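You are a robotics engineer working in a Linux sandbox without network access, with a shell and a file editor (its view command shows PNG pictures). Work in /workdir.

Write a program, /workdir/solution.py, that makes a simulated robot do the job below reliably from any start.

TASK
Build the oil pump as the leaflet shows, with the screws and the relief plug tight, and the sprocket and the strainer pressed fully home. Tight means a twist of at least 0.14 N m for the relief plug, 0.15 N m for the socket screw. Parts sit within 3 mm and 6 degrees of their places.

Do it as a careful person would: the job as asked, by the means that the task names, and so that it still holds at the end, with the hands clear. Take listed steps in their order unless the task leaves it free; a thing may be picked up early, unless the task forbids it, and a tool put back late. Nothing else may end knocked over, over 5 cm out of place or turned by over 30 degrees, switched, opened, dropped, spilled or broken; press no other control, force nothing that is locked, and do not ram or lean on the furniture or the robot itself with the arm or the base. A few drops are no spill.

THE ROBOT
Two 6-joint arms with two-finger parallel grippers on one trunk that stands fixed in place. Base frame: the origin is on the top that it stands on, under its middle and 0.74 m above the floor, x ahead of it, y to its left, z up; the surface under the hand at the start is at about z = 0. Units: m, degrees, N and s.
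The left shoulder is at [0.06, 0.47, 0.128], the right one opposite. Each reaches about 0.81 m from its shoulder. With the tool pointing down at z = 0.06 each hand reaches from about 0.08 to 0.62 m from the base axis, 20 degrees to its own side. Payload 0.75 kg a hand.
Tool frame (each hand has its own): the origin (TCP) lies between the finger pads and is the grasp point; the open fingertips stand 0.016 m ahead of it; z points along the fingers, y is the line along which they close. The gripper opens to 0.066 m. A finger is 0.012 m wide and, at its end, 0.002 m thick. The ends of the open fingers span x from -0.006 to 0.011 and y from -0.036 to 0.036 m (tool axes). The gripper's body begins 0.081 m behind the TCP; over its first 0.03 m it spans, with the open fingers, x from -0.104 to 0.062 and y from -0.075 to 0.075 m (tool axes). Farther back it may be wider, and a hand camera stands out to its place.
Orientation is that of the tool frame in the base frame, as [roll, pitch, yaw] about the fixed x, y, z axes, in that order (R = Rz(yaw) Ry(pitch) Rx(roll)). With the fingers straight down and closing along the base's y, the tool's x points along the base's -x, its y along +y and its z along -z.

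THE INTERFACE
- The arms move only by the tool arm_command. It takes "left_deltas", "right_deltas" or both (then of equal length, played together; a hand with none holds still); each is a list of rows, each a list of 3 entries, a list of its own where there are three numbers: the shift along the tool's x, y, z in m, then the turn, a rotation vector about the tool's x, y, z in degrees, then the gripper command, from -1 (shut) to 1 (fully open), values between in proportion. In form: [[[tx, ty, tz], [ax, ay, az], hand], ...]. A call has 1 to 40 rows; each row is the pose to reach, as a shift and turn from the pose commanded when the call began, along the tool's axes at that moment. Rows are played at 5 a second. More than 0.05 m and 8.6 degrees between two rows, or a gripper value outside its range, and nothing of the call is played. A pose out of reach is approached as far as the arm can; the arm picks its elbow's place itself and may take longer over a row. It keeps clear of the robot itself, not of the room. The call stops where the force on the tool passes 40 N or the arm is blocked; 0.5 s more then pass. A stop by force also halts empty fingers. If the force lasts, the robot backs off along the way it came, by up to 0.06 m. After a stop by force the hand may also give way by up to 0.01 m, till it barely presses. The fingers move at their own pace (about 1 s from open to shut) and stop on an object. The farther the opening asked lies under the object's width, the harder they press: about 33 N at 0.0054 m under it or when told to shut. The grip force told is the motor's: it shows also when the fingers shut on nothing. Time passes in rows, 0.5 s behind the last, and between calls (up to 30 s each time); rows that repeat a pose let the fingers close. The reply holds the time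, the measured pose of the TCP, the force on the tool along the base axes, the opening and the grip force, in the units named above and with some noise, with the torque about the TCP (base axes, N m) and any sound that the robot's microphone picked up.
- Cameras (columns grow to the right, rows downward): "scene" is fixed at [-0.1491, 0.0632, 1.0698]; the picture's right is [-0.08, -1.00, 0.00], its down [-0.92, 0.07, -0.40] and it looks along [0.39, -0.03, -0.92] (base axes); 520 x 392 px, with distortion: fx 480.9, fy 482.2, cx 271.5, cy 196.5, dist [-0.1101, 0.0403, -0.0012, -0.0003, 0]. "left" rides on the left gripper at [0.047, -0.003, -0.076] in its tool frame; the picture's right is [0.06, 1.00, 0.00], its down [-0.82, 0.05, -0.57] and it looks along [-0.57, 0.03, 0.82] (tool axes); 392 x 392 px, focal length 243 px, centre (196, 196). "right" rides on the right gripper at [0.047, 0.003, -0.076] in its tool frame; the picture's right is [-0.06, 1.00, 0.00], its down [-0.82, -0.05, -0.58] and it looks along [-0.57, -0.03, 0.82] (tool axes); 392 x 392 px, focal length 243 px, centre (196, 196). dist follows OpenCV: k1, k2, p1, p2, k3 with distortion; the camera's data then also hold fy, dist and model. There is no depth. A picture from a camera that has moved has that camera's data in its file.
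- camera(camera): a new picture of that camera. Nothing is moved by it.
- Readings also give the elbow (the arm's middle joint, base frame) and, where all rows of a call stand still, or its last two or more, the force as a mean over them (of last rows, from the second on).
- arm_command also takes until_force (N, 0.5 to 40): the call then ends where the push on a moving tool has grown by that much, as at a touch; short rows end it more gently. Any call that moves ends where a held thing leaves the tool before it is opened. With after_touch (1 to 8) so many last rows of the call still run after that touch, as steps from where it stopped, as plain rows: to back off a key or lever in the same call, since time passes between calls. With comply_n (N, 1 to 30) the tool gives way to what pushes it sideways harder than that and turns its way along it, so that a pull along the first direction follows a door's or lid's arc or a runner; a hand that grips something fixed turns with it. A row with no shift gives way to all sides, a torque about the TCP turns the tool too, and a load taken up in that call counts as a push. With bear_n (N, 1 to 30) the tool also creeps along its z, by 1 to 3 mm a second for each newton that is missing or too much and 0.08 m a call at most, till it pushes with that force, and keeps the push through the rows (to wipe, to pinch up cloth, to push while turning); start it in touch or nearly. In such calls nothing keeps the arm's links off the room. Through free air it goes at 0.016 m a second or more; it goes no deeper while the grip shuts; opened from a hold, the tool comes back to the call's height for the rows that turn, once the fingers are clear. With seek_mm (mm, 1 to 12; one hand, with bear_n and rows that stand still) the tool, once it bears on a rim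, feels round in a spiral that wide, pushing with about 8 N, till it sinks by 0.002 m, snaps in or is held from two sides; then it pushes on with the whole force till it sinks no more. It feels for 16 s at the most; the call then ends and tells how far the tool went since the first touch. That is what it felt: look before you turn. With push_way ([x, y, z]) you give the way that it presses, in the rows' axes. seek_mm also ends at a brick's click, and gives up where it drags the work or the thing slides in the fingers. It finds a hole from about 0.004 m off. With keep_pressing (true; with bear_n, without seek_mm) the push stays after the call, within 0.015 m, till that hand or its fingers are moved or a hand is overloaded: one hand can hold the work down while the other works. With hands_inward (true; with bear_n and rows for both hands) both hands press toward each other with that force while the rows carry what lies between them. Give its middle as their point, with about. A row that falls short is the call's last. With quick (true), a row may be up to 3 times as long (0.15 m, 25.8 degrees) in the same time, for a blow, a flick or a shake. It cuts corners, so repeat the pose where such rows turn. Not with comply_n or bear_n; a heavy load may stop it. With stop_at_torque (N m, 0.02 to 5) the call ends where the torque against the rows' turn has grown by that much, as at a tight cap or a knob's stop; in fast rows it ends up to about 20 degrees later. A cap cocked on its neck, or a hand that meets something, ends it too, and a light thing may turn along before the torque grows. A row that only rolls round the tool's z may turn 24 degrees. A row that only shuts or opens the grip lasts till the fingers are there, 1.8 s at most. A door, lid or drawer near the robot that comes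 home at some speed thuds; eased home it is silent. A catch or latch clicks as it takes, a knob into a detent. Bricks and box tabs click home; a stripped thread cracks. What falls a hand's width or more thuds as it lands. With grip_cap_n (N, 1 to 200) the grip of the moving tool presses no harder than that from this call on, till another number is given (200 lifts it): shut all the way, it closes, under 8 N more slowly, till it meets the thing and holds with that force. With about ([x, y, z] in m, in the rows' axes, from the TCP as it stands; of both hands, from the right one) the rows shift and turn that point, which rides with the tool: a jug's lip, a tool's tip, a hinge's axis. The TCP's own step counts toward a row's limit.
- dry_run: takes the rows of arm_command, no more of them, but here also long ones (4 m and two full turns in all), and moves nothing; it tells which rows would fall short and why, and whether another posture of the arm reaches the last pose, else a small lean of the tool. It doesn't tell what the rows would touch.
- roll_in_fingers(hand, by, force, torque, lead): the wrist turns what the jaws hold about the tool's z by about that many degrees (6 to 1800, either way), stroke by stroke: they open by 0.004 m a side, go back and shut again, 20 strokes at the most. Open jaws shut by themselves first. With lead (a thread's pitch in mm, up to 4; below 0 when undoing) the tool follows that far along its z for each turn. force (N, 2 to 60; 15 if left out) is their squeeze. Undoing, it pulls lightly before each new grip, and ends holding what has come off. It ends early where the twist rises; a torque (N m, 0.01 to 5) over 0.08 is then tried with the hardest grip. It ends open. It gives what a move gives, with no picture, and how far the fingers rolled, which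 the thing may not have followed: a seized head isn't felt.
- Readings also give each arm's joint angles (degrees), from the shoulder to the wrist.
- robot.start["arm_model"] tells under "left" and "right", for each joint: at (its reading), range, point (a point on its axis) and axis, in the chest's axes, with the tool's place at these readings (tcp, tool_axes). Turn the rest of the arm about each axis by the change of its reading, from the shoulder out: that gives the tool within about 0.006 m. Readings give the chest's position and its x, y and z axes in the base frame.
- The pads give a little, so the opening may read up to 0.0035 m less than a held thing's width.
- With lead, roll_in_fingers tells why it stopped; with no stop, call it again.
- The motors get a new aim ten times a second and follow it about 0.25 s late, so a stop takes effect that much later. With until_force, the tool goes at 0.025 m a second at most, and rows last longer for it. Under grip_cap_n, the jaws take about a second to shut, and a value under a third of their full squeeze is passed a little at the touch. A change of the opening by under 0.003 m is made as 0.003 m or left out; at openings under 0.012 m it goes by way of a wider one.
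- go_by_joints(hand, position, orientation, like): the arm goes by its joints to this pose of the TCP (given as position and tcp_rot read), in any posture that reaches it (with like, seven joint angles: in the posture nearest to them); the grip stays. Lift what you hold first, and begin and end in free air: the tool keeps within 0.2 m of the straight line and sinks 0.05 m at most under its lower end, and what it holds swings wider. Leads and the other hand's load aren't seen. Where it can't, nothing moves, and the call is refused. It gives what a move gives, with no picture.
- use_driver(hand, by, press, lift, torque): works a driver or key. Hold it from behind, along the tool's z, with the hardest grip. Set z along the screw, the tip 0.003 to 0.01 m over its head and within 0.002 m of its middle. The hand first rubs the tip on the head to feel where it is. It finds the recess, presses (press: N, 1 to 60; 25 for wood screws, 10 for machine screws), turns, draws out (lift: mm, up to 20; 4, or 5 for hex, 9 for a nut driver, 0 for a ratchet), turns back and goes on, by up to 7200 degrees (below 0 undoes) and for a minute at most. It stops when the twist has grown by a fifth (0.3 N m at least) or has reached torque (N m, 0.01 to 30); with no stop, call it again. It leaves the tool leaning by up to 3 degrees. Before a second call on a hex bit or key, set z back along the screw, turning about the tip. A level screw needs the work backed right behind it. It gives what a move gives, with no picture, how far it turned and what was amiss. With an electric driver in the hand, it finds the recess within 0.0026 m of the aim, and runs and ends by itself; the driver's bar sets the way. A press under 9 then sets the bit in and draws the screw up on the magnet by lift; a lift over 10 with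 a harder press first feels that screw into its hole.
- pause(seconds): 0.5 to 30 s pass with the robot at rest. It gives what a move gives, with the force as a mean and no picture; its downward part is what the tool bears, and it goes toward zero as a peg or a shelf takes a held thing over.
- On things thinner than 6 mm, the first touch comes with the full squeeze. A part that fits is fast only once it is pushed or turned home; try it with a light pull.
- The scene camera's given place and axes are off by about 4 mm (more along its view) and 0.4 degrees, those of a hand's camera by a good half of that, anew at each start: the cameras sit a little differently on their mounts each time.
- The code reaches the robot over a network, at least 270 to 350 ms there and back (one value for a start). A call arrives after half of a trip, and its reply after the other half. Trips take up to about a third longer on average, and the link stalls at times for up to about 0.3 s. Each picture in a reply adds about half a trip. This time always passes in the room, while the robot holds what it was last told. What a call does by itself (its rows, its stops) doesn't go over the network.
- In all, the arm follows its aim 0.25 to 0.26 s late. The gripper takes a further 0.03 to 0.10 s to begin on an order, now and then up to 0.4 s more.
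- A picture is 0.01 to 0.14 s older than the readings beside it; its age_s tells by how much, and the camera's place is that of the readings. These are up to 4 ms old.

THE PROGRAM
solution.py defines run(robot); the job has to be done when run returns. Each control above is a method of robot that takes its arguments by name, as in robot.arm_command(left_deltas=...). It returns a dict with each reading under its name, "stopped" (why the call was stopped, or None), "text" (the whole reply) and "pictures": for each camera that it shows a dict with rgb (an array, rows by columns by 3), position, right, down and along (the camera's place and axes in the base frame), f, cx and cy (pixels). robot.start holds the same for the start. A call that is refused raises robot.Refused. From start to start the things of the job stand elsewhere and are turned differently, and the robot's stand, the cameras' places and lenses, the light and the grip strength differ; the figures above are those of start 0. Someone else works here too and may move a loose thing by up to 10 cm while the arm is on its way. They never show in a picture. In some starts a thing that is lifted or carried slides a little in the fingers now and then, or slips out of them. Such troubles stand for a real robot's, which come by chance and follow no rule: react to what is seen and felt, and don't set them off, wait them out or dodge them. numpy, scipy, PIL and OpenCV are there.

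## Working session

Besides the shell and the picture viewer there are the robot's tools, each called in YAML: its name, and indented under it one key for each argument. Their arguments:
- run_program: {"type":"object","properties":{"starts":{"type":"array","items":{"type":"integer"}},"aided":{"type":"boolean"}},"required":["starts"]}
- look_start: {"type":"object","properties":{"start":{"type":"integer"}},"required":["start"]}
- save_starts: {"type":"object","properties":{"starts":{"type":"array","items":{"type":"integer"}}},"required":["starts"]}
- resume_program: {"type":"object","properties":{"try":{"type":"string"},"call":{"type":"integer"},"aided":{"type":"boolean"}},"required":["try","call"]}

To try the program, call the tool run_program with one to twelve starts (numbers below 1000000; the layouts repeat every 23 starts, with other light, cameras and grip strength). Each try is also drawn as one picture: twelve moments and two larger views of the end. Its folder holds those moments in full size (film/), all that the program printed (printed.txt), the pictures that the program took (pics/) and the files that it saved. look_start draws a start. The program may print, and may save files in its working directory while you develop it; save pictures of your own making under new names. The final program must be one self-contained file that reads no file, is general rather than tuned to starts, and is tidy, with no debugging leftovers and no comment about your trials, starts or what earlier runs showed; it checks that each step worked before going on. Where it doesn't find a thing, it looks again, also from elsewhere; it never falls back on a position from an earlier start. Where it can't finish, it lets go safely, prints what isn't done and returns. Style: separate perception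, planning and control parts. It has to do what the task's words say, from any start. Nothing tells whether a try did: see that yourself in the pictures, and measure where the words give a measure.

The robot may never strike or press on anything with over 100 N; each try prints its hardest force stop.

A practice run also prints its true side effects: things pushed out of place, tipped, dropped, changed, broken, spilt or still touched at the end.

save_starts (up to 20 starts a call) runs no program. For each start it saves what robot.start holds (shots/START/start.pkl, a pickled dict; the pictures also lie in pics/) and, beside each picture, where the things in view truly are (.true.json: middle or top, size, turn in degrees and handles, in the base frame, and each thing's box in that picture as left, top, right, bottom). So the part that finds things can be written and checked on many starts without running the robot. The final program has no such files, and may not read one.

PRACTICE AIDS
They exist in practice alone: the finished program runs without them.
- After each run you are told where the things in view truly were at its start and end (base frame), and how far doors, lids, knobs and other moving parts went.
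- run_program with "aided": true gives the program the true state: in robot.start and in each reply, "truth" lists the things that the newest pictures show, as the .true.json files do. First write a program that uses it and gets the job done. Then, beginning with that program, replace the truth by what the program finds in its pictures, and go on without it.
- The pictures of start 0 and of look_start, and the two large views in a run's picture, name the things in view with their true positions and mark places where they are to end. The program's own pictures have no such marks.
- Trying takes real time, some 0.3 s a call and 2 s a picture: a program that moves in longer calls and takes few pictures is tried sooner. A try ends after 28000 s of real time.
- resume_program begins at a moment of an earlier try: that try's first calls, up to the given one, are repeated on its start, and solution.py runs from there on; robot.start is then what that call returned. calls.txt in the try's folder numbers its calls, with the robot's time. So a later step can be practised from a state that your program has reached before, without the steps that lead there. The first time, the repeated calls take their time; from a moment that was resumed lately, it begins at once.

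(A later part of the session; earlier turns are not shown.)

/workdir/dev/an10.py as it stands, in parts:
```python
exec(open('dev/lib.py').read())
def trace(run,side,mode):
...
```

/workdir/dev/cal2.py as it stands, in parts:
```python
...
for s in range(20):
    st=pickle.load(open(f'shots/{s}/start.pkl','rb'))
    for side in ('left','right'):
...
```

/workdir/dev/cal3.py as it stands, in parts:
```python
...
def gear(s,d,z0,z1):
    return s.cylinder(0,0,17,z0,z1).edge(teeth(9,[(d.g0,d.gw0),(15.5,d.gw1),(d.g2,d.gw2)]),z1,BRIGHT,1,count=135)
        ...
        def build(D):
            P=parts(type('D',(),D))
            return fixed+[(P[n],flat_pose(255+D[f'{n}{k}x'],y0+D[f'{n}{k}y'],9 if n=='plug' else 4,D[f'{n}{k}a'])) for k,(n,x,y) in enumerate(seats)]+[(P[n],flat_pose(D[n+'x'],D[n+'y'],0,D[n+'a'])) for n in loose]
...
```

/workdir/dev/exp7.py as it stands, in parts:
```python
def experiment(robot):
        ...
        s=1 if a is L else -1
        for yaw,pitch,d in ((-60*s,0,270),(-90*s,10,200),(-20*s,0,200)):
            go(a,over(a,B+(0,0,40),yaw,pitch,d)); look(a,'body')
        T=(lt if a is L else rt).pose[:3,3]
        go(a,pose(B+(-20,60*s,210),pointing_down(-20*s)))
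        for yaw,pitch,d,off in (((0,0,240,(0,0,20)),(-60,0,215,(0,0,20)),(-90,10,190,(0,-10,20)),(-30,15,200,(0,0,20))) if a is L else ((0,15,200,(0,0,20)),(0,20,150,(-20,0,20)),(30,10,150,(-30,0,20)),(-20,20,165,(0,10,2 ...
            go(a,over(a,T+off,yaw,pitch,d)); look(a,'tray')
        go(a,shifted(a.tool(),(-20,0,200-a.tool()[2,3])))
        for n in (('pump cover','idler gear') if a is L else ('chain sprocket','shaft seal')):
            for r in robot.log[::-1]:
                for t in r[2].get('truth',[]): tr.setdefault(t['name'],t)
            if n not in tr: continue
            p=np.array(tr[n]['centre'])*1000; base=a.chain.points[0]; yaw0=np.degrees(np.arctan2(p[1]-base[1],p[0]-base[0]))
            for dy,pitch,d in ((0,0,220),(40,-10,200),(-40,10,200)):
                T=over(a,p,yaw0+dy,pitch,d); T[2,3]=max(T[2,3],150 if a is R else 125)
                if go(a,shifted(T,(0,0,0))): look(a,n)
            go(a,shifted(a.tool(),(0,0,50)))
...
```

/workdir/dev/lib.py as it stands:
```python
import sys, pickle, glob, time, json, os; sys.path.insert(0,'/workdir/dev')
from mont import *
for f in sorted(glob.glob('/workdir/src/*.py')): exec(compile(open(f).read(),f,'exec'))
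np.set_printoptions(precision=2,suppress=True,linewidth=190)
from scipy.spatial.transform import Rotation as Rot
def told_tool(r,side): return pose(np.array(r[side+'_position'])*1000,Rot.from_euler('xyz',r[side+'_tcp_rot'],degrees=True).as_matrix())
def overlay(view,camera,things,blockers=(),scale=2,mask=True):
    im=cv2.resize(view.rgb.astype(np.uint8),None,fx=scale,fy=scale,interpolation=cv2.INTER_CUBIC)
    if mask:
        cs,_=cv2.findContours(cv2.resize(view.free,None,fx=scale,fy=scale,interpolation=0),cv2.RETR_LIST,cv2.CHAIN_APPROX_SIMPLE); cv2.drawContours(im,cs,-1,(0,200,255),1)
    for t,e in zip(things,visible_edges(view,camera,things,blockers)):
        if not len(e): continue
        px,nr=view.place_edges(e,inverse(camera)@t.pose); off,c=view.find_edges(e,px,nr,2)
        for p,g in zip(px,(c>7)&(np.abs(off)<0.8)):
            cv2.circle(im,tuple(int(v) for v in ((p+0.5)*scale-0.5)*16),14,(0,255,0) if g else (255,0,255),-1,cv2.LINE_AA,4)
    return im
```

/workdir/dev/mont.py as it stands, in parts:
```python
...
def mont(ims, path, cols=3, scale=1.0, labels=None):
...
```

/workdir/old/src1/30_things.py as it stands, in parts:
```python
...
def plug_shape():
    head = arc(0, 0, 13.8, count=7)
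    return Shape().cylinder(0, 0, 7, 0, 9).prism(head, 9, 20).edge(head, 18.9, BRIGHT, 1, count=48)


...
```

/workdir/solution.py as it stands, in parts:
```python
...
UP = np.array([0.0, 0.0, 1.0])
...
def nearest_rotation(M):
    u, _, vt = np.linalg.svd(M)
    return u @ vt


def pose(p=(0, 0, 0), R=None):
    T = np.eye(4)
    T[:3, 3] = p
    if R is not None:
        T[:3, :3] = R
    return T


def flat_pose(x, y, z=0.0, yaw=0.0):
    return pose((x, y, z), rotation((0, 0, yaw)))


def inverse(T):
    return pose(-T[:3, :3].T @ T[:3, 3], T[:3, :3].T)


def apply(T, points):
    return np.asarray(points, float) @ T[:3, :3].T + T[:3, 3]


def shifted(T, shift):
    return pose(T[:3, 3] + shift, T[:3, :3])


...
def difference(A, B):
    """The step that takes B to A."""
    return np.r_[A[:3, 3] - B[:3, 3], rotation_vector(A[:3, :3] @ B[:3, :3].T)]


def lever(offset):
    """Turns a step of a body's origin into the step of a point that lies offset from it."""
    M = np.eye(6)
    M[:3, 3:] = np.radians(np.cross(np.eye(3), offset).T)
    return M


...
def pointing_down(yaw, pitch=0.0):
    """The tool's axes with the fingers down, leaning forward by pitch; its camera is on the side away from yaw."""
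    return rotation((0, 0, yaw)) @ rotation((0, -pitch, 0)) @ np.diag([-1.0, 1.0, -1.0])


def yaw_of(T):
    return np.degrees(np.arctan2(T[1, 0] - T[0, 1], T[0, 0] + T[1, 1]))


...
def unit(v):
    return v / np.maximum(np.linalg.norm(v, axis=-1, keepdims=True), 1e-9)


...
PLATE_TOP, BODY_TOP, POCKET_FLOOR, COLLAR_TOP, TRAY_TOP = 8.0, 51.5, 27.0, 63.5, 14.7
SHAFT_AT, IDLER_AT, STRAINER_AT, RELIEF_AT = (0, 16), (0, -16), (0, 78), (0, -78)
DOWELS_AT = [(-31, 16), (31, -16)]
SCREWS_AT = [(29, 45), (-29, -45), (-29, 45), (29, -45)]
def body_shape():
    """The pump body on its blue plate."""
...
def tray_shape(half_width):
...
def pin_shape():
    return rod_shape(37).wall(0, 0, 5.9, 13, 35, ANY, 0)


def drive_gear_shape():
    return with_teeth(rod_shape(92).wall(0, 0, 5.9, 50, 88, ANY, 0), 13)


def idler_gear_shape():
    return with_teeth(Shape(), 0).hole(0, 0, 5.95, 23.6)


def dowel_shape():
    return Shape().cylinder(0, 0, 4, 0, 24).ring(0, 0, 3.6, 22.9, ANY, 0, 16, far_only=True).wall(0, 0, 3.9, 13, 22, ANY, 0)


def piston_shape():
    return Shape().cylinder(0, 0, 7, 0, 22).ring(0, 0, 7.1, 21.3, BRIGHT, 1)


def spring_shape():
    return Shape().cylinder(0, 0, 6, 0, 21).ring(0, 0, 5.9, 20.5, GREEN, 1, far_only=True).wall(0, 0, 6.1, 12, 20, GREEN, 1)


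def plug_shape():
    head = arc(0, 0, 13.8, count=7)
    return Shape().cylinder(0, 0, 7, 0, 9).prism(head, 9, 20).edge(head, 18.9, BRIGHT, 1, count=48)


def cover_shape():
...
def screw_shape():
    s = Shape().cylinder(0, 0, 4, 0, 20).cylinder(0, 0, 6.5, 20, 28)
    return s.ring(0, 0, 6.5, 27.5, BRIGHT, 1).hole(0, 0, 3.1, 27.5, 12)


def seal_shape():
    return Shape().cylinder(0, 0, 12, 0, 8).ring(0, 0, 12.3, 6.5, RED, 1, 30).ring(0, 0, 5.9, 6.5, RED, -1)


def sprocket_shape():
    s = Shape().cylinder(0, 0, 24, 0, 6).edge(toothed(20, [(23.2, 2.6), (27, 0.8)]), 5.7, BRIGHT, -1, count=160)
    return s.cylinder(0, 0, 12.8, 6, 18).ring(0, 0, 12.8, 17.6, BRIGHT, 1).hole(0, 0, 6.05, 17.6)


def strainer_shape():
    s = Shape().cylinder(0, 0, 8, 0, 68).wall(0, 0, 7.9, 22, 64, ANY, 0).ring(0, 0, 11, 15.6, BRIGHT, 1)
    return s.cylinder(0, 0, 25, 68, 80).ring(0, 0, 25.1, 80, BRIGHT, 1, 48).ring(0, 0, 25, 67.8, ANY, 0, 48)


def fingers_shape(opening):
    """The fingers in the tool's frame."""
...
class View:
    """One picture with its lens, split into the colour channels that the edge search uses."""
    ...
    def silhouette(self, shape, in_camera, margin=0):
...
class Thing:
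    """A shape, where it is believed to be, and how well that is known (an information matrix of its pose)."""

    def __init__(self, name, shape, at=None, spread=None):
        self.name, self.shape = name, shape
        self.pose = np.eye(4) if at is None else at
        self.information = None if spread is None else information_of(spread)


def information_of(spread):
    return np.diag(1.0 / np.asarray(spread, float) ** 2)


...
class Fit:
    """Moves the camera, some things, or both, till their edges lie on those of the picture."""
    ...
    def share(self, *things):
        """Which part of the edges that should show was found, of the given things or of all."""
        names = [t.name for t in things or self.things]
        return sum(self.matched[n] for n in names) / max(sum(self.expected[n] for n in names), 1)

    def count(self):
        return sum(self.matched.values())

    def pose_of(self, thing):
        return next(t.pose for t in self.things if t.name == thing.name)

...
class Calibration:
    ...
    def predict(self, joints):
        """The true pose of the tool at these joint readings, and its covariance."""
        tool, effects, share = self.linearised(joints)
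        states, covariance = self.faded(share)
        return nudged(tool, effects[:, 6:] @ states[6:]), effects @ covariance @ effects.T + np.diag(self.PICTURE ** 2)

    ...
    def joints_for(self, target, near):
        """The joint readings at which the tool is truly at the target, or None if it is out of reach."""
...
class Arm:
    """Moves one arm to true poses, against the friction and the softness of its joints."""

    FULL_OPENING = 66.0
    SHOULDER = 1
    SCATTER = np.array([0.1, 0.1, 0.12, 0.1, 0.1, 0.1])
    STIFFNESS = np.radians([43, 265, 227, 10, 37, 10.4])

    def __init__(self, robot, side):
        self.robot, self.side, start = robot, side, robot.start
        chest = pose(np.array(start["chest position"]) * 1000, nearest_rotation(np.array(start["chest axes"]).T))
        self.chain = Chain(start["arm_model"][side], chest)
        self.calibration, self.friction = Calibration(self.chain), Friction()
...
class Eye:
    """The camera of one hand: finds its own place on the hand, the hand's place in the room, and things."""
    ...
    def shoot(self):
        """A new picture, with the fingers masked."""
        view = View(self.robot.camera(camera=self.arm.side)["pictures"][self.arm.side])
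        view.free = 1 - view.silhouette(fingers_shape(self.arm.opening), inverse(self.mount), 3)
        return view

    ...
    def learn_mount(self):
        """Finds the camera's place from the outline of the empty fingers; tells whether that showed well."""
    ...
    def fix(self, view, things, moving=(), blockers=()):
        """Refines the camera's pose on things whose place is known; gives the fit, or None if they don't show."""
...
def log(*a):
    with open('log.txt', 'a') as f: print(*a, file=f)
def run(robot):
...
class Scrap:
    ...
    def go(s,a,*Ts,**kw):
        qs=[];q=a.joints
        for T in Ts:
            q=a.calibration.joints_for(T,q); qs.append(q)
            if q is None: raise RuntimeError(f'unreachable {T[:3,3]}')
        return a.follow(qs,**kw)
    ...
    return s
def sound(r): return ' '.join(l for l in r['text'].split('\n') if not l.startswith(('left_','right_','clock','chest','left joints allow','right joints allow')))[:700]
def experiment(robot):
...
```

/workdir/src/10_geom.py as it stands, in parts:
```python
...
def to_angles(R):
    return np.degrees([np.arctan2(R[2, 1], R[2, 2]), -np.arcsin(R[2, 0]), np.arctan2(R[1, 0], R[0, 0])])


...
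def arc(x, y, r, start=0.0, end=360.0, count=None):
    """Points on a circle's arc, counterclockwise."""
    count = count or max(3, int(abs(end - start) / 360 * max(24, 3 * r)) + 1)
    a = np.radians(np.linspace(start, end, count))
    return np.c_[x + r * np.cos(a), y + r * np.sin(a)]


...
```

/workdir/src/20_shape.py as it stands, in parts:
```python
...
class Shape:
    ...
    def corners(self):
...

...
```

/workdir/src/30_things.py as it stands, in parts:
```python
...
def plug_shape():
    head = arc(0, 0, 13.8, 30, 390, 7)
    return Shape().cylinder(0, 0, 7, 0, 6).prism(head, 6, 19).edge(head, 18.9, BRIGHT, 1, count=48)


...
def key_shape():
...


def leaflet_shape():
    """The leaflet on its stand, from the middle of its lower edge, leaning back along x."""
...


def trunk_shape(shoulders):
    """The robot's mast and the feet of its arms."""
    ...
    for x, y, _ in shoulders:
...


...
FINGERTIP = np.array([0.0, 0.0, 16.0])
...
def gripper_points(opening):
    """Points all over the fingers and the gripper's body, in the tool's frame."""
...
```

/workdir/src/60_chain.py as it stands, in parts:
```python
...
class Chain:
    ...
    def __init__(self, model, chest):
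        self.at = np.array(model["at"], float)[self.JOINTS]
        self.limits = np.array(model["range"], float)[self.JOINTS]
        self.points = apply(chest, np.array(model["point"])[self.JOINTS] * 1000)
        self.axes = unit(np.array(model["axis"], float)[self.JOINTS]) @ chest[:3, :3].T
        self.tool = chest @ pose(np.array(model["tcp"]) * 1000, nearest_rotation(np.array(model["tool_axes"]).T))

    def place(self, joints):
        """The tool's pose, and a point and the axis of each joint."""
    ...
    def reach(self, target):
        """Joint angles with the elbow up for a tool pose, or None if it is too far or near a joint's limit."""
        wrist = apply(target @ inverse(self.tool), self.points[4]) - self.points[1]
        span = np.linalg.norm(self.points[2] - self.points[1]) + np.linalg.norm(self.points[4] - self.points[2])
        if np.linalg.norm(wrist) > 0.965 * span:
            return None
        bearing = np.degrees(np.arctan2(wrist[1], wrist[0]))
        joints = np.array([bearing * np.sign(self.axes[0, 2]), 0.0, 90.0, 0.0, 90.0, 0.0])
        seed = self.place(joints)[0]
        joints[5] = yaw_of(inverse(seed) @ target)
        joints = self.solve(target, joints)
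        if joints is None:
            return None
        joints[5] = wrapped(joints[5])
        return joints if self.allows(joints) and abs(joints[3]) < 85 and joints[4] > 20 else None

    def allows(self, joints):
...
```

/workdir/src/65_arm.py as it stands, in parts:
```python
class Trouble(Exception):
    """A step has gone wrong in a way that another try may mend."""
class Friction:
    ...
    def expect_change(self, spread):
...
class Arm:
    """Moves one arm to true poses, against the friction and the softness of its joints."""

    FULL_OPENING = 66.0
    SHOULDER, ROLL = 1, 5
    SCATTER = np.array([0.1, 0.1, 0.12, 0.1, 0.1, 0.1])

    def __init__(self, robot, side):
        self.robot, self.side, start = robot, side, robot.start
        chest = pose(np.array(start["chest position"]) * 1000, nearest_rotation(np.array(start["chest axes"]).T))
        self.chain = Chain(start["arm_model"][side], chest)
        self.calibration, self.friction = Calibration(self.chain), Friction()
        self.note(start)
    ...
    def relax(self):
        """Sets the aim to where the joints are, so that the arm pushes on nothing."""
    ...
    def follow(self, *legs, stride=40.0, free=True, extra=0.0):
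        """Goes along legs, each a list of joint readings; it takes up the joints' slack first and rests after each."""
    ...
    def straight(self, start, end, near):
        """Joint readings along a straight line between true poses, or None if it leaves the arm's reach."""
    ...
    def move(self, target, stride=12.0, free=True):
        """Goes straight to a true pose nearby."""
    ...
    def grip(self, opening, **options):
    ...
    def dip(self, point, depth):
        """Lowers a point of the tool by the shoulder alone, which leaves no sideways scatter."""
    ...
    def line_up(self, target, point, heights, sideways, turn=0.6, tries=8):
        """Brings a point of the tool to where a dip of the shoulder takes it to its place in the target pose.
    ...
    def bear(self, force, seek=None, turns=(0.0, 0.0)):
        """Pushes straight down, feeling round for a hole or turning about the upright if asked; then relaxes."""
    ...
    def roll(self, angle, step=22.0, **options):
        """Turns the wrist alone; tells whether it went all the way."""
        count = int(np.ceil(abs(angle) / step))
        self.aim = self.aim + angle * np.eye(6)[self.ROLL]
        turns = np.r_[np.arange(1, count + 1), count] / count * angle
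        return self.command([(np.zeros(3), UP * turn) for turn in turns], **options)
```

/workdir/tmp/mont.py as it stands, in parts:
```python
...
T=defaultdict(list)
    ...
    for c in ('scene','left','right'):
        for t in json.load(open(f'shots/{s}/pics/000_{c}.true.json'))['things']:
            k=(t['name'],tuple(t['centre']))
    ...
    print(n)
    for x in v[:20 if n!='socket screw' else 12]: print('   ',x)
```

```bash
cd /workdir && python - <<'E'
def sub(f,a,b,cnt=1):
    s=open(f).read(); assert a in s,(f,a); open(f,'w').write(s.replace(a,b,cnt))
sub('src/60_chain.py','''nearest_rotation(np.array(model["tool_axes"]).T))
''','''nearest_rotation(np.array(model["tool_axes"]).T))
        self.clockwise = np.eye(6)[5] * np.sign(self.axes[5] @ self.tool[:3, 2])
''')
sub('src/60_chain.py','''        joints[5] = yaw_of(inverse(seed) @ target)
''','''        joints += self.clockwise * yaw_of(inverse(seed) @ target)
''')
sub('src/65_arm.py','''self.aim + angle * np.eye(6)[self.ROLL]''','''self.aim + angle * self.chain.clockwise''')
sub('src/65_arm.py','''"""Turns the wrist alone; tells''','''"""Turns the wrist alone, clockwise as seen from behind; tells''')
sub('src/65_arm.py','''    SHOULDER, ROLL = 1, 5''','''    SHOULDER = 1''')
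E
cat > src/35_parts.py <<'E'
# ---------------------------------------------------------------------------------------------------------
# The parts in the leaflet's order, and how each is held and fitted
# ---------------------------------------------------------------------------------------------------------

COVER_TOP, SHAFT_TOP, DOWEL_TOP = BODY_TOP + 9.2, 106.0, 65.3


@dataclass(eq=False)
class Part:
    """Heights are those of the part's foot over the bench; the hold is a point of the part, for the fingertips."""

    name: str
    shape: Shape
    seat: tuple              # its tray, and x, y and z in that; None for a part that lies loose
    hold: tuple
    width: float             # between the fingers
    place: tuple             # x and y on the body
    mouths: tuple            # where it enters a hole or meets a pin, from the top down
    let_go: float
    home: float
    push: float = 0.0        # N, for a press fit
    squeeze: float = 200.0   # N, at most
    grasp_period: float = 0  # the turns of the hand on it that hold well; 0 for any
    period: float = 0        # the turns in which it fits; 0 for any
    lead: float = 0.0        # of its thread
    pose: np.ndarray = None
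    information: np.ndarray = None


def list_parts():
    parts = [
        Part("idler pin", pin_shape(), ("left", 45, -25, 4), (0, 0, 29), 12, IDLER_AT, (POCKET_FLOOR,), 16, 14),
        Part("drive gear", drive_gear_shape(), ("left", 45, 30, 4), (0, 0, 72), 12, SHAFT_AT,
             (BODY_TOP - 13, POCKET_FLOOR), 16, 14),
        Part("idler gear", idler_gear_shape(), None, (0, 0, 17), 36, (0, -16), (BODY_TOP,), 36.5, POCKET_FLOOR,
             grasp_period=20, period=40)]
    for number, (seat, place) in enumerate(zip((-48, -8), DOWELS_AT), 1):
        parts.append(Part(f"dowel {number}", dowel_shape(), ("left", seat, -30, 4), (0, 0, 17.5), 8, place,
                          (BODY_TOP,), 41.3, 41.3, push=24))
    parts += [
        Part("relief piston", piston_shape(), ("right", 20, 36, 4), (0, 0, 17), 14, RELIEF_AT, (COLLAR_TOP,), 49, 14),
        Part("relief spring", spring_shape(), ("right", 20, 0, 4), (0, 0, 16), 12, RELIEF_AT, (COLLAR_TOP,), 50, 36,
             squeeze=10),
        Part("relief plug", plug_shape(), ("right", -30, -38, 9), (0, 0, 11), 24, RELIEF_AT, (COLLAR_TOP,), 62, 58,
             grasp_period=60, lead=1.35),
        Part("cover", cover_shape(), None, (*SHAFT_AT, 14), 27.5, (0, 0), (SHAFT_TOP, DOWEL_TOP), BODY_TOP + 0.5,
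             BODY_TOP, grasp_period=180, period=360)]
    for number, (seat, place) in enumerate(zip(((-48, 36), (-14, 36), (-48, 0), (-14, 0)), SCREWS_AT), 1):
        parts.append(Part(f"screw {number}", screw_shape(), ("right", *seat, 4), (0, 0, 21.5), 13, place,
                          (COVER_TOP,), BODY_TOP - 2, COVER_TOP - 20, lead=1.25))
    return parts + [
        Part("shaft seal", seal_shape(), None, (0, 0, 2.5), 24, SHAFT_AT, (SHAFT_TOP,), 78.5, 78.2),
        Part("sprocket", sprocket_shape(), None, (0, 0, 8), 25.6, SHAFT_AT, (SHAFT_TOP,), 88, 88, push=30),
        Part("strainer", strainer_shape(), ("left", -45, 30, 4), (0, 0, 69), 50, STRAINER_AT, (BODY_TOP,), 38, 38,
             push=30)]


E
cat > src/55_bench.py <<'E'
class Bench:
    """What is believed about the things on the bench."""

    def __init__(self, trunk):
        self.body = Thing("body", body_shape())
        self.trays = {"left": Thing("left tray", tray_shape(55)), "right": Thing("right tray", tray_shape(56))}
        self.key, self.leaflet, self.trunk = Thing("hex key", key_shape()), Thing("leaflet", leaflet_shape()), trunk
        self.parts, self.fitted, self.in_hand = list_parts(), [], []

    def part(self, name):
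        return next(p for p in self.parts if p.name == name)

    def seat_parts(self):
        """Puts the parts that come in the trays into their seats."""
        self.key.pose = self.trays["right"].pose @ flat_pose(52, -38)
        for part in self.parts:
            if part.seat:
                part.pose = self.trays[part.seat[0]].pose @ flat_pose(*part.seat[1:], -90)

    def standing(self):
        return [p for p in self.parts if p.pose is not None and p not in self.in_hand]

    def landmarks(self):
        """The things that stay where they are."""
        return [self.body, *self.trays.values()] + [p for p in self.standing() if p.seat or p in self.fitted]

    def obstacles(self):
        return [self.body, *self.trays.values(), self.key, self.leaflet, self.trunk] + self.standing()

    def place_of(self, part, height, turn=0.0):
        return self.body.pose @ flat_pose(*part.place, height, turn)

    def fitting_turn(self, part):
        """A turn against the body in which the part fits: the idler gear has to mesh with the drive gear."""
        if part.name == "idler gear":
            return 20 - yaw_of(inverse(self.body.pose) @ self.part("drive gear").pose)
        return 0.0


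E
cat > src/70_planner.py <<'E'
# ---------------------------------------------------------------------------------------------------------
# Planning: grasps and routes that keep clear of everything
# ---------------------------------------------------------------------------------------------------------

class Room:
    """The obstacles as convex solids in the base frame."""

    def __init__(self, things):
        self.planes, lows, highs = [], [], []
        for thing in things:
            for points, planes in thing.shape.solids:
                normals, points = planes[:, :3] @ thing.pose[:3, :3].T, apply(thing.pose, points)
                self.planes.append(np.c_[normals, planes[:, 3] - normals @ thing.pose[:3, 3]])
                lows.append(points.min(0))
                highs.append(points.max(0))
        self.lows, self.highs = np.array(lows), np.array(highs)

    def gaps(self, points, margins, floor=0.0):
        """The gap to the bench and to each solid that is near, in multiples of the points' margins."""
        gaps, reach = [((points[:, 2] - floor) / margins).min()], 2 * margins[:, None]
        low, high = points - reach, points + reach
        for k in np.flatnonzero(((self.highs > low.min(0)) & (self.lows < high.max(0))).all(1)):
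            near = ((self.highs[k] > low) & (self.lows[k] < high)).all(1)
            if near.any():
                planes = self.planes[k]
                gaps.append(((points[near] @ planes[:, :3].T + planes[:, 3]).max(1) / margins[near]).min())
        return np.array(gaps)


class Planner:
    """Chooses how one arm holds things and which way it goes."""

    PITCHES = (0, -14, 14, -24, 24, -33, 33)

    def __init__(self, arm, bench):
        self.arm, self.bench = arm, bench

    def room(self, *without):
        return Room([t for t in self.bench.obstacles() if t not in without])

    def joints_at(self, tool):
        """Joint readings for a true pose, or None if the arm doesn't get there with ease."""
        joints = self.arm.chain.reach(tool)
        joints = None if joints is None else self.arm.calibration.joints_for(tool, joints)
        return joints if joints is not None and self.arm.chain.allows(joints) else None

    def cost(self, room, tool, points, rise=45.0):
        """How awkward it is to come down to this pose; infinite if it can't be done."""
        joints = self.arm.chain.reach(tool)
        if joints is None or abs(joints[5]) > 160 or self.arm.chain.reach(shifted(tool, UP * rise)) is None:
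            return np.inf
        gaps = room.gaps(apply(tool, points), 1.5 + 0.1 * (16 - points[:, 2]).clip(0, 110))
        if gaps.min() < 0.3:
            return np.inf
        stretch, bent = max(0, 55 - joints[2]) / 25, max(0, 45 - joints[4]) / 15
        return 4 * np.sum(np.maximum(0, 1.6 - gaps) ** 2) + stretch ** 2 + bent ** 2 + (joints[5] / 200) ** 4

    def best(self, room, tools, opening):
        """The cost and the index of the least awkward of these poses."""
        points = gripper_points(opening)
        costs = [self.cost(room, tool, points) for tool in tools]
        return min(costs), int(np.argmin(costs))

    def grasp(self, part, opening):
        """The cost, the tool's pose on the part, and the part's turn against the body, for the best way to fit it."""
        room, bench, options = self.room(part), self.bench, []
        fitting = bench.fitting_turn(part)
        for pitch in self.PITCHES:
            leaning = (abs(pitch) / 14) ** 2 + (pitch > 0)
            if options and leaning > min(o[0] for o in options):
                break
            axes = [pointing_down(yaw, pitch) for yaw in np.arange(0, 360, part.grasp_period or 15)]
            holds = [pose(part.hold - R @ FINGERTIP, R) for R in axes]
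            holds = [flat_pose(*part.hold[:2], 0, 90) @ shifted(h, -np.r_[part.hold[:2], 0]) for h in holds] \
                if part.period and part.grasp_period else holds
            points = gripper_points(opening)
            picks = np.array([self.cost(room, part.pose @ hold, points) for hold in holds])
            for index in np.argsort(picks)[:2 if part.period else 1]:
                if np.isfinite(picks[index]):
                    turns = fitting + np.arange(0, 360, part.period or 15)
                    tools = [bench.place_of(part, part.let_go, turn) @ holds[index] for turn in turns]
                    cost, best = self.best(room, tools, part.width + 6)
                    options.append((leaning + picks[index] + cost, holds[index], turns[best]))
        return min(options, key=lambda option: option[0], default=(np.inf, None, None))

    def route(self, goal, load):
        """Legs of joint readings to a true pose: up, across and down, with the points of a load in the tool's frame."""
        arm, room, start = self.arm, self.room(), self.arm.tool()
        points = np.vstack([gripper_points(arm.FULL_OPENING)[::3], load])
        last, options = self.joints_at(goal), []
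        if last is None:
            raise Trouble(f"the {arm.side} arm can't reach")
        shoulder = arm.chain.points[1]
        for rise, radius in itertools.product((0, 35, 70, 110, 160), (None, 400, 300)):
            height = max(start[2, 3], goal[2, 3]) + rise
            up, over = (shifted(T, UP * (height - T[2, 3])) for T in (start, goal))
            vias = [up, over]
            if radius:
                outward = [(T[:3, 3] - shoulder) * (1, 1, 0) for T in vias]
                vias = [shifted(T, unit(v) * min(0, radius - np.linalg.norm(v))) for T, v in zip(vias, outward)]
            rising, sinking = arm.straight(start, up, arm.joints), arm.straight(goal, over, last)
            if rising is None or sinking is None or min(rising[-1][2], sinking[-1][2]) < 25:
                continue
            across = [arm.calibration.joints_for(T, near[-1]) for T, near in zip(vias, (rising, sinking))]
            if any(joints is None or not arm.chain.allows(joints) for joints in across):
                continue
            legs = [rising, across + sinking[-1:] if radius else sinking[-1:], sinking[-2::-1] + [last]]
            gap = self.least_gap(room, rising[-1:] + legs[1], points)
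            options.append((gap, [leg for leg, moves in zip(legs, (height > start[2, 3] + 1, True, height > goal[2, 3] + 1)) if moves]))
            if gap >= 1:
                break
        gap, legs = max(options, key=lambda option: option[0], default=(0, None))
        log("    route", len(options), round(gap, 2))  #DEV
        if gap < 0.3:
            raise Trouble(f"the {arm.side} arm finds no free way")
        return legs

    def least_gap(self, room, path, points):
        """The least gap on a way through the joints, in multiples of what is wanted."""
        least, chain = np.inf, self.arm.chain
        margins = np.r_[np.where(points[:, 2] > -60, 16.0, 22.0), [55.0] * 5]
        for here, there in zip(path, path[1:]):
            for joints in np.linspace(here, there, int(np.abs((there - here) * (1, 1, 1, 0.4, 0.5, 0.3)).max() / 2.5) + 2):
                tool, (_, _, elbow, _, wrist, _), _ = chain.place(joints + self.arm.calibration.states[:6])
                tool = self.arm.calibration.predict(joints)[0]
                least = min(least, room.gaps(np.vstack([apply(tool, points), np.linspace(elbow, wrist, 5)]), margins, 20).min())
        return least


E
cat > src/80_hand.py <<'E'
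# ---------------------------------------------------------------------------------------------------------
# Control: what one hand can do
# ---------------------------------------------------------------------------------------------------------

class Hand:
    """One arm with its camera, and the part that it holds."""

    SPARE_OPENING = 14.0

    def __init__(self, robot, side, bench):
        self.arm, self.bench, self.side = Arm(robot, side), bench, side
        self.eye, self.planner = Eye(robot, self.arm), Planner(self.arm, bench)
        self.held = None

    def look(self, *loose):
        """Finds where the hand truly is, and where the given things are."""
        view, bench = self.eye.shoot(), self.bench
        blockers = [bench.key] + [p for p in bench.standing() if p not in loose and p not in bench.landmarks()]
        if self.held:
            blockers.append(Thing("held", self.held.shape, self.arm.tool() @ self.grasp))
        things = [t for t in bench.landmarks() if t not in loose] + list(loose)
        before = self.arm.tool()  #DEV
        fit = self.eye.fix(view, things, loose, blockers)
        dev_look(self, fit, before, things, loose)  #DEV
        return view, fit

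    def travel(self, goal, opening=None):
        if opening:
            self.arm.asked_opening = min(opening, Arm.FULL_OPENING)
        load = apply(self.grasp, self.held.shape.corners()[::3]) if self.held else np.zeros((0, 3))
        self.arm.follow(*self.planner.route(goal, load))

    def rise(self, height, stride=12.0):
        self.arm.move(shifted(self.arm.tool(), UP * height), stride)

    def viewpoint(self, point, yaw, pitch, distance):
        """The tool's pose that shows a point from this distance, clear of the fingers."""
        camera = pose(R=pointing_down(yaw, pitch)) @ self.eye.mount
        return pose(point - unit(camera[:3, :3] @ (0, -0.15, 1)) * distance - camera[:3, 3], pointing_down(yaw, pitch))

    def refine(self, part):
        """Looks again at a part that lies loose."""
        if part.seat:
            return self.look()
        part.information = information_of([4, 4, 0.2, 0.1, 0.1, 6 if part.period else 3])
        fit = self.look(part)[1]
        if fit is None or fit.share(part) < 0.4:
            raise Trouble(f"the {part.name} doesn't show where it was")
        part.pose = fit.pose_of(part)

    def pick(self, part, hold):
        """Takes a part with the tool at the given pose in its frame, and lifts it clear."""
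        arm = self.arm
        over = part.shape.corners()[:, 2].max() - part.hold[2]
        self.travel(shifted(part.pose @ hold, UP * (over + 35)), part.width + self.SPARE_OPENING)
        self.refine(part)
        arm.move(shifted(part.pose @ hold, UP * (over + 4)))
        self.refine(part)
        arm.line_up(shifted(part.pose @ hold, UP * over), FINGERTIP, (1, 7), 2.0, 2.0)
        arm.move(shifted(part.pose @ hold, UP * 0.3), 6.0)
        arm.line_up(part.pose @ hold, FINGERTIP, (-0.7, 0.9), 0.7, 1.0, 5)
        before = inverse(arm.tool()) @ part.pose
        arm.grip(0, grip_cap_n=part.squeeze)
        log("  gripped", part.name, arm.opening, "moved", difference(inverse(arm.tool()) @ part.pose, before))  #DEV
        if not part.width - 4 < arm.opening < part.width + 4:
            raise Trouble(f"the fingers missed the {part.name}")
        self.grasp = inverse(arm.tool()) @ part.pose
        self.grasp[1, 3] -= apply(self.grasp, part.hold)[1]
        self.held = part
        self.bench.in_hand.append(part)
        arm.relax()
        arm.friction.expect_change(0.1)
        arm.calibration.expect_change()
        arm.move(shifted(arm.tool(), UP * 16), 5.0, free=False)
        self.rise(25)

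    def check_grasp(self, view):
        """Refines the part's place in the fingers."""
        part, upright = self.held, pose(R=self.arm.tool()[:3, :3].T @ (self.arm.tool() @ self.grasp)[:3, :3])
        hold = pose(part.hold)
        thing = Thing(part.name, part.shape, self.grasp)
        to_hold = lever(self.grasp[:3, :3] @ part.hold)
        turn = 3.0 if part.period else 0.3
        thing.information = to_hold.T @ information_of([0.6, 0.15, 0.4, 0.5, 0.7, turn]) @ to_hold
        fit = Fit(view, self.eye.mount, [thing], None, [thing]).run((8, 6, 4, 3, 2, 2))
        dev_grasp(self, fit, thing)  #DEV
        if fit.share() > 0.45 and fit.count() > 12:
            self.grasp = fit.pose_of(thing)

    def depth_under(self, height):
        return height - apply(inverse(self.bench.body.pose), (self.arm.tool() @ self.grasp)[:3, 3])[2]

    def tool_for(self, height, turn):
        return self.bench.place_of(self.held, height, turn) @ inverse(self.grasp)

    def bring(self, turn):
        """Carries the part to just over its place."""
        part = self.held
        self.travel(self.tool_for(part.mouths[0] + 25, turn))
        self.check_grasp(self.look()[0])

    def enter(self, mouth, turn, depth=2.5):
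        """Brings the part's foot in at a mouth."""
        arm, part = self.arm, self.held
        for attempt in range(4):
            arm.move(self.tool_for(mouth + 3, turn), 6.0, free=False)
            self.look()
            foot = apply(self.grasp, (*part.hold[:2], 0))
            arm.line_up(self.tool_for(mouth, turn), foot, (1.2, 3.5), 0.35, 0.5 if part.period else 3.0)
            arm.dip(foot, 5.5 - self.depth_under(mouth))
            dev_depth(self, "dipped", mouth, turn)  #DEV
            if self.depth_under(mouth) < depth:
                arm.bear(6, seek=3)
                dev_depth(self, "sought", mouth, turn)  #DEV
            if self.depth_under(mouth) >= depth:
                return
        raise Trouble(f"the {part.name} doesn't go in")

    def lower(self, turn):
        """Takes a part that has entered down to where it is let go."""
        arm, part = self.arm, self.held
        if part.push:
            arm.relax()
            arm.bear(part.push, turns=[0] * 4)
        elif part.lead:
            arm.relax()
            arm.bear(4)
        else:
            arm.move(self.tool_for(part.let_go, turn), 4.0, free=False)
            arm.relax()
        dev_depth(self, "lowered", part.let_go, turn)  #DEV

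    def release(self, spare=7.0):
        arm, part = self.arm, self.held
        part.pose = arm.tool() @ self.grasp
        arm.grip(arm.opening + spare)
        self.held = None
        self.bench.in_hand.remove(part)
        arm.friction.expect_change(0.1)
        arm.calibration.expect_change()

    def withdraw(self, part):
        """Rises clear of a part that was let go."""
        self.arm.move(shifted(self.arm.tool(), UP * (part.shape.corners()[:, 2].max() - part.hold[2] + 30)), 8.0)

    def measure(self, part):
        """Finds the height and the turn of a part in its place."""
        part.information = information_of([0.3, 0.3, 2.0, 0.3, 0.3, 4.0])
        fit = self.look(part)[1]
        if fit and fit.share(part) > 0.4:
            part.pose = fit.pose_of(part)


E
cat > src/90_job.py <<'E'
# ---------------------------------------------------------------------------------------------------------
# The job
# ---------------------------------------------------------------------------------------------------------

class Job:
    def __init__(self, robot):
        self.robot, self.bench = robot, Bench(None)
        self.hands = [Hand(robot, side, self.bench) for side in ("left", "right")]
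        self.bench.trunk = Thing("robot", trunk_shape([hand.arm.chain.points[1] for hand in self.hands]))
        self.active = None

    def rest_pose(self, hand):
        shoulder = hand.arm.chain.points[1]
        return pose((shoulder[0] + 200, 0.85 * shoulder[1], 240), pointing_down(0))

    def use(self, hand):
        """Gives the bench to one hand."""
        if self.active not in (None, hand):
            self.active.travel(self.rest_pose(self.active))
        self.active = hand

    def prepare(self):
        for hand in self.hands:
            arm = hand.arm
            arm.relax()
            arm.follow([arm.chain.reach(self.rest_pose(hand))])
        dev_truth(self)  #DEV
        self.bench.seat_parts()
        for hand in self.hands:
            arm, inward = hand.arm, -np.sign(hand.arm.chain.points[1][1])
            self.use(hand)
            arm.follow([arm.chain.reach(pose((150, -300 * inward, 200), pointing_down(0, -20)))])
            for opening in (66, 25):
                arm.grip(opening)
                log("mount", hand.eye.learn_mount())  #DEV
            arm.asked_opening = 66
            for yaw, pitch, distance in ((60, 0, 270), (90, 10, 200)):
                hand.travel(hand.viewpoint(apply(self.bench.body.pose, (0, 0, 40)), yaw * inward, pitch, distance))
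                hand.look()

    def fit(self, part):
        bench = self.bench
        plans = [(*hand.planner.grasp(part, part.width + Hand.SPARE_OPENING), hand) for hand in self.hands]
        cost, hold, turn, hand = min(plans, key=lambda plan: plan[0])
        log(part.name, hand.side, "cost", cost, "hold", None if hold is None else to_angles(hold[:3, :3]), "turn", turn)  #DEV
        if not np.isfinite(cost):
            raise Trouble(f"no hand can fit the {part.name}")
        self.use(hand)
        hand.pick(part, hold)
        hand.bring(turn)
        for mouth in part.mouths:
            hand.enter(mouth, turn, 1.2 if part.name == "relief plug" else 2.5)
        hand.lower(turn)
        hand.release()
        part.pose = bench.place_of(part, part.let_go if part.lead else part.home, yaw_of(inverse(bench.body.pose) @ part.pose))
        bench.fitted.append(part)
        hand.withdraw(part)
        hand.measure(part)


E
cat > dev/rec.py <<'E'
# ---- development harness ----
import pickle, time, os, sys, traceback
np.set_printoptions(precision=2, suppress=True, linewidth=190)
class Recorder:
    def __init__(s, robot):
        s.robot, s.start, s.Refused, s.log = robot, robot.start, robot.Refused, []
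    def __getattr__(s, name):
        def call(**kw):
            try: r = getattr(s.robot, name)(**kw)
            except s.Refused as e:
                s.log.append((name, kw, ('refused', str(e)))); log('REFUSED', name, e); raise
            s.log.append((name, kw, r)); DEV['clock'] = r.get('clock', DEV['clock']); DEV['n'] += 1; return r
        return call
    def save(s): pickle.dump((s.start, s.log), open('rec.pkl', 'wb'))
LOG = []; DEV = dict(clock=0, n=0, rec=None)
def log(*a):
    with open('log.txt', 'a') as f: print(f"{DEV['n']:4d} {DEV['clock']:6.0f}", *[round(float(x), 2) if isinstance(x, (float, np.floating)) else x for x in a], file=f)
def sound(r): return ' '.join(l for l in r['text'].split('\n') if not l.startswith(('left_','right_','clock','chest','left joints allow','right joints allow')))[:400]
def dev_command(arm, options):
    s = sound(arm.reply)
    if s.strip() or arm.stop: log('    !', arm.side, options, arm.stop, s)
TRUE = {'cover': 'pump cover', 'sprocket': 'chain sprocket', 'strainer': 'oil strainer'}
def true_name(n): return TRUE.get(n, 'socket screw' if n.startswith('screw') else 'dowel' if n.startswith('dowel') else n)
def truth_of(part, T):
    tr = [t for t in DEV['rec'].log[-1][2].get('truth', []) if t['name'] == true_name(part.name)]
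    if not tr: return ''
    h = part.shape.corners()[:, 2].max(); c = apply(T, (0, 0, h / 2))
    t = min(tr, key=lambda t: np.linalg.norm(np.array(t['centre']) * 1000 - c))
    return f"true-believed {np.array(t['centre']) * 1000 - c} yaw {t['yaw']} ({yaw_of(T):.1f}) tilt {t['tilt']} z {t['foot_top_z']}"
def dev_look(hand, fit, before, things, loose):
    a = hand.arm; held = [(hand.held.name, a.tool() @ hand.grasp)] if hand.held else []
    log(f'  look#{len(LOG)}', None if fit is None else (round(fit.share(), 2), fit.count()), difference(a.tool(), before), truth_of(hand.held, held[0][1]) if held else '')
    for p in loose:
        if fit: log('     ', p.name, round(fit.share(p), 2), fit.matched[p.name], difference(fit.pose_of(p), p.pose), 'z', fit.pose_of(p)[2, 3], truth_of(p, fit.pose_of(p)))
    LOG.append(('look', a.side, DEV['rec'].log[-1][2], hand.eye.camera()[0], hand.eye.mount, a.opening, [(t.name, fit.pose_of(t) if fit else t.pose) for t in things], held))
def dev_grasp(hand, fit, thing):
    log(f'  grasp#{len(LOG)}', round(fit.share(), 2), fit.count(), difference(fit.pose_of(thing), thing.pose))
    LOG.append(('grasp', hand.side, DEV['rec'].log[-1][2], hand.eye.mount, hand.eye.mount, hand.arm.opening, [], [(thing.name, fit.pose_of(thing))]))
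def dev_depth(hand, tag, h, turn):
    log('  ' + tag, h, difference(hand.arm.tool() @ hand.grasp, hand.bench.place_of(hand.held, h, turn)), 'F', hand.arm.force, 'open', hand.arm.opening)
def dev_truth(job):
    tr = {t['name']: t for t in job.robot.start['truth']}; tr.update({t['name']: t for t in job.robot.camera(camera='scene')['truth']}); b = job.bench
    sh = np.array(tr['hex key']['centre']) * 1000 - [307, -178, 70]
    b.body.pose = flat_pose(255 + sh[0], 95 + sh[1]); b.trays['left'].pose = flat_pose(255 + sh[0], 320 + sh[1]); b.trays['right'].pose = flat_pose(255 + sh[0], -140 + sh[1])
    t = tr['leaflet']; b.leaflet.pose = flat_pose(*np.array(t['centre'][:2]) * 1000, 0, t['yaw'] + 90) @ pose((-96, 0, 0))
    for p in b.parts:
        if not p.seat and true_name(p.name) in tr:
            t = tr[true_name(p.name)]; p.pose = flat_pose(*np.array(t['centre'][:2]) * 1000, 0, t['yaw'] + 90 * (p.name == 'cover'))
def _module(): sys.modules.setdefault(__name__, type(sys)(__name__)).__dict__.update({k: v for k, v in globals().items() if isinstance(v, type)})
def _robots(job, r):
    job.robot = r
    for h in job.hands: h.arm.robot = h.eye.robot = r
def checkpoint(job, name):
    r = job.robot; _robots(job, None); _module()
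    pickle.dump((job, DEV['n'], DEV['clock']), open(f"cp_{name.replace(' ', '_')}.pkl", 'wb')); log('CHECKPOINT', name, 'call', DEV['n']); _robots(job, r)
def restore(robot, path):
    _module(); job, DEV['n'], DEV['clock'] = pickle.load(open(path, 'rb')); _robots(job, robot)
    fresh = {p.name: p for p in list_parts()}
    for p in job.bench.parts: p.__dict__.update({k: v for k, v in fresh[p.name].__dict__.items() if k not in ('pose', 'information') and (k not in p.__dict__ or k in Part.__dataclass_fields__)})
    job.bench.body.shape = body_shape()
    return job
def run(robot):
    rec = DEV['rec'] = Recorder(robot)
    try: experiment(rec)
    except Exception: print(traceback.format_exc()[-700:]); log(traceback.format_exc()[-1500:])
    finally:
        rec.save(); pickle.dump(LOG, open('log.pkl', 'wb'))
E
cat > dev/e1.py <<'E'
def experiment(robot):
    job = Job(robot); job.prepare(); checkpoint(job, 'prep')
    for part in job.bench.parts[:8]:
        job.fit(part); checkpoint(job, part.name)
E
cat > dev/build.sh <<'E'
#!/bin/bash
# build.sh -> final program (without #DEV lines); build.sh a b -> src + dev/rec.py + dev/a.py + dev/b.py
cd /workdir
if [ -n "$1" ]; then cat src/*.py dev/rec.py > solution.py; for f in "$@"; do cat dev/$f.py >> solution.py; done
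else cat src/*.py | grep -v '#DEV$' > solution.py; fi
python -m py_compile solution.py && wc -l solution.py
E
sed -i 's/^for f in sorted/log=lambda *a:0\nfor f in sorted/' dev/lib.py
cat > dev/see.py <<'E'
exec(open('dev/lib.py').read())
SH={p.name:p.shape for p in list_parts()}; SH.update({'body':body_shape(),'left tray':tray_shape(55),'right tray':tray_shape(56)})
L=pickle.load(open(glob.glob(f'runs/{sys.argv[1]}*/log.pkl')[0],'rb'))
ims=[];lab=[]
for a in sys.argv[2:]:
    i=int(a.rstrip('rf')); tag,side,r,cam,M,op,th,held=L[i]; v=View(r['pictures'][side]); v.free=1-v.silhouette(fingers_shape(op),inverse(M),1)
    sc=1 if 'f' in a else 2
    im=overlay(v,cam,[Thing(n,SH[n],T) for n,T in th+held],scale=sc) if 'r' not in a else cv2.resize(v.rgb.astype(np.uint8),None,fx=sc,fy=sc,interpolation=cv2.INTER_CUBIC)
    ims.append(im if 'f' in a else im[60:500,180:620]); lab.append(f'{i} {tag}')
mont(ims,'tmp/a.png',3,1,lab)
E
cat > tmp/q.py <<'E'
exec(open('dev/lib.py').read())
exec(open('dev/rec.py').read().replace("with open('log.txt', 'a') as f: print(","if 1: f=sys.stdout; print("))
for s in (0,3,8):
    st=pickle.load(open(f'shots/{s}/start.pkl','rb')); st['truth']=sum((json.load(open(f'shots/{s}/pics/000_{c}.true.json'))['things'] for c in ('scene','left','right')),[])
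    class R:
        start=st
        def camera(camera): return st
    job=Job(R); dev_truth(job); job.bench.seat_parts(); b=job.bench
    for p in b.parts:
        t=time.time()
        if p.pose is None: print(p.name,'unseen'); continue
        plans=[(*h.planner.grasp(p,p.width+14),h) for h in job.hands]; c,hold,turn,h=min(plans,key=lambda x:x[0])
        if hold is None: print(p.name,'NONE'); continue
        G=p.pose@hold; P=b.place_of(p,p.let_go,turn)@hold; Z=pose(R=pointing_down(0))
        print(s,p.name,h.side,round(c,2),'pick',to_angles((G@Z)[:3,:3]),'place',to_angles((P@Z)[:3,:3]),round(time.time()-t,2))
        p.pose=b.place_of(p,p.home,turn); b.fitted.append(p)
E
python tmp/q.py
```

```text
0 idler pin left inf pick [  0.  -0. -60.] place [ 0. -0. 30.] 1.08
0 drive gear left 0.0 pick [  0.  -0. -30.] place [  0.  -0. -60.] 0.14
idler gear unseen
0 dowel 1 left 0.94 pick [  0.  -0. -90.] place [ 0. -0.  0.] 0.18
0 dowel 2 left 0.0 pick [  0.  -0. -45.] place [  0.  -0. -60.] 0.16
0 relief piston right 1.71 pick [  0.  -0. -45.] place [ 0. -0. 75.] 0.61
0 relief spring right 3.03 pick [  0. -14.   0.] place [  0. -14.  75.] 0.8
0 relief plug right 1.04 pick [  0.  14. 150.] place [  0.  14. 150.] 0.19
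0 cover left 0.0 pick [  0.  -0. -54.] place [  0.  -0. -90.] 0.02
0 screw 1 left 1.19 pick [  0.  14. 150.] place [   0.   14. -135.] 0.61
0 screw 2 right 0.02 pick [  0.  -0. 105.] place [ 0. -0. 90.] 0.27
0 screw 3 left 3.28 pick [  0.  24. 135.] place [   0.   24. -150.] 0.53
0 screw 4 right 1.1 pick [  0.  14. 120.] place [  0.  14. 180.] 0.28
0 shaft seal right 6.9 pick [  0.  24. 123.] place [   0.   24. -135.] 0.65
0 sprocket right 3.17 pick [ 0. 24. -4.] place [  0.  24. -75.] 0.38
0 strainer left 0.0 pick [  0.  -0. -45.] place [  0.  -0. -60.] 0.16
3 idler pin left inf pick [  0.  -0. -60.] place [ 0. -0. 30.] 1.07
3 drive gear left 0.0 pick [  0.  -0. -30.] place [  0.  -0. -75.] 0.14
idler gear unseen
3 dowel 1 left 0.94 pick [  0.  -0. -90.] place [ 0. -0.  0.] 0.17
3 dowel 2 left 0.0 pick [  0.  -0. -60.] place [  0.  -0. -60.] 0.16
3 relief piston right 1.73 pick [  0.  -0. -30.] place [ 0. -0. 75.] 0.5
3 relief spring right 3.04 pick [  0. -14.   0.] place [  0. -14.  75.] 0.86
3 relief plug right 1.01 pick [  0.  14. 150.] place [ 0. 14. 15.] 0.2
3 cover left 0.09 pick [   0.   -0. -105.] place [  0.  -0. -90.] 0.02
3 screw 1 left 1.46 pick [ 0. 14. 75.] place [   0.   14. -135.] 0.66
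3 screw 2 right 0.0 pick [  0.  -0. 105.] place [ 0. -0. 75.] 0.27
3 screw 3 left 3.95 pick [  0. -24. -75.] place [  0. -24. -30.] 0.71
3 screw 4 right 1.05 pick [  0.  14. 120.] place [  0.  14. 165.] 0.37
3 shaft seal right 3.45 pick [  0. -14.   9.] place [  0. -14.  75.] 0.44
3 sprocket right 3.09 pick [ 0. 24. -3.] place [  0.  24. -60.] 0.42
3 strainer left 0.0 pick [  0.  -0. -45.] place [  0.  -0. -60.] 0.17
8 idler pin left inf pick [  0.  -0. -60.] place [ 0. -0. 30.] 1.14
8 drive gear left 0.0 pick [  0.  -0. -45.] place [  0.  -0. -75.] 0.14
8 idler gear left 0.0 pick [   0.   -0. -124.] place [  0.  -0. -90.] 0.13
8 dowel 1 left 0.94 pick [  0.  -0. -90.] place [ 0. -0.  0.] 0.16
8 dowel 2 left 0.0 pick [  0.  -0. -60.] place [  0.  -0. -60.] 0.17
8 relief piston right 1.72 pick [  0.  -0. -45.] place [ 0. -0. 75.] 0.62
8 relief spring right 3.04 pick [  0. -14.   0.] place [  0. -14.  75.] 0.58
8 relief plug right 1.01 pick [  0.  14. 150.] place [ 0. 14. 75.] 0.19
8 cover left 0.03 pick [  0.  -0. -87.] place [  0.  -0. -90.] 0.02
8 screw 1 right 1.3 pick [ 0. 14. 90.] place [   0.   14. -135.] 0.36
8 screw 2 right 0.0 pick [  0.  -0. 105.] place [ 0. -0. 75.] 0.22
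8 screw 3 right 1.12 pick [  0.  14. 105.] place [  0.  14. -45.] 0.29
8 screw 4 right 0.32 pick [ 0. -0.  0.] place [ 0. -0. 75.] 0.23
8 shaft seal right 2.33 pick [ 0. 14. 97.] place [  0.  14. -45.] 0.4
8 sprocket right 1.07 pick [ 0. 14. 92.] place [  0.  14. -30.] 0.28
8 strainer left 0.0 pick [  0.  -0. -60.] place [  0.  -0. -60.] 0.15
```

```bash
cd /workdir && python - <<'E'
def sub(f,a,b,cnt=1):
    s=open(f).read(); assert a in s,(f,a); open(f,'w').write(s.replace(a,b,cnt))
sub('src/30_things.py','arc(0, 0, 13.8, 30, 390, 7)','arc(0, 0, 13.8, count=7)')
s=open('src/35_parts.py').read()
import re
s=s.replace('("right", -30, -38, 9)','("right", -30, -38, 9, -60)').replace('its tray, and x, y and z in that','its tray, and x, y, z and turn in that').replace("the turns of the hand on it that hold well; 0 for any","the fingers close along its x, or multiples of this from it; 0 for any way")
open('src/35_parts.py','w').write(s)
sub('src/55_bench.py','flat_pose(*part.seat[1:], -90)','flat_pose(*part.seat[1:])')
s=open('src/70_planner.py').read()
a=s.index("            axes = [pointing_down"); b=s.index("            points = gripper_points(opening)\n            picks")
s=s[:a]+'''            axes = [pointing_down(yaw, pitch) for yaw in np.arange(90, 450, part.grasp_period or 15)]
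            holds = [pose(part.hold - R @ FINGERTIP, R) for R in axes]
'''+s[b:]
s=s.replace("bench.place_of(part, part.let_go, turn) @ holds[index]","bench.place_of(part, height, turn) @ holds[index]")
s=s.replace("        fitting = bench.fitting_turn(part)\n","        fitting, height = bench.fitting_turn(part), max(part.let_go, BODY_TOP + 2 - part.hold[2])\n")
open('src/70_planner.py','w').write(s)
sub('src/80_hand.py','''        part, upright = self.held, pose(R=self.arm.tool()[:3, :3].T @ (self.arm.tool() @ self.grasp)[:3, :3])
        hold = pose(part.hold)
''','''        part = self.held
''')
E
python tmp/q.py | head -4; dev/build.sh e1
```

```text
0 idler pin left 0.0 pick [  0.  -0. -60.] place [  0.  -0. -60.] 0.15
0 drive gear left 0.0 pick [  0.  -0. -30.] place [  0.  -0. -60.] 0.13
idler gear unseen
0 dowel 1 left 0.94 pick [  0.  -0. -90.] place [ 0. -0. -0.] 0.16
1528 solution.py
```

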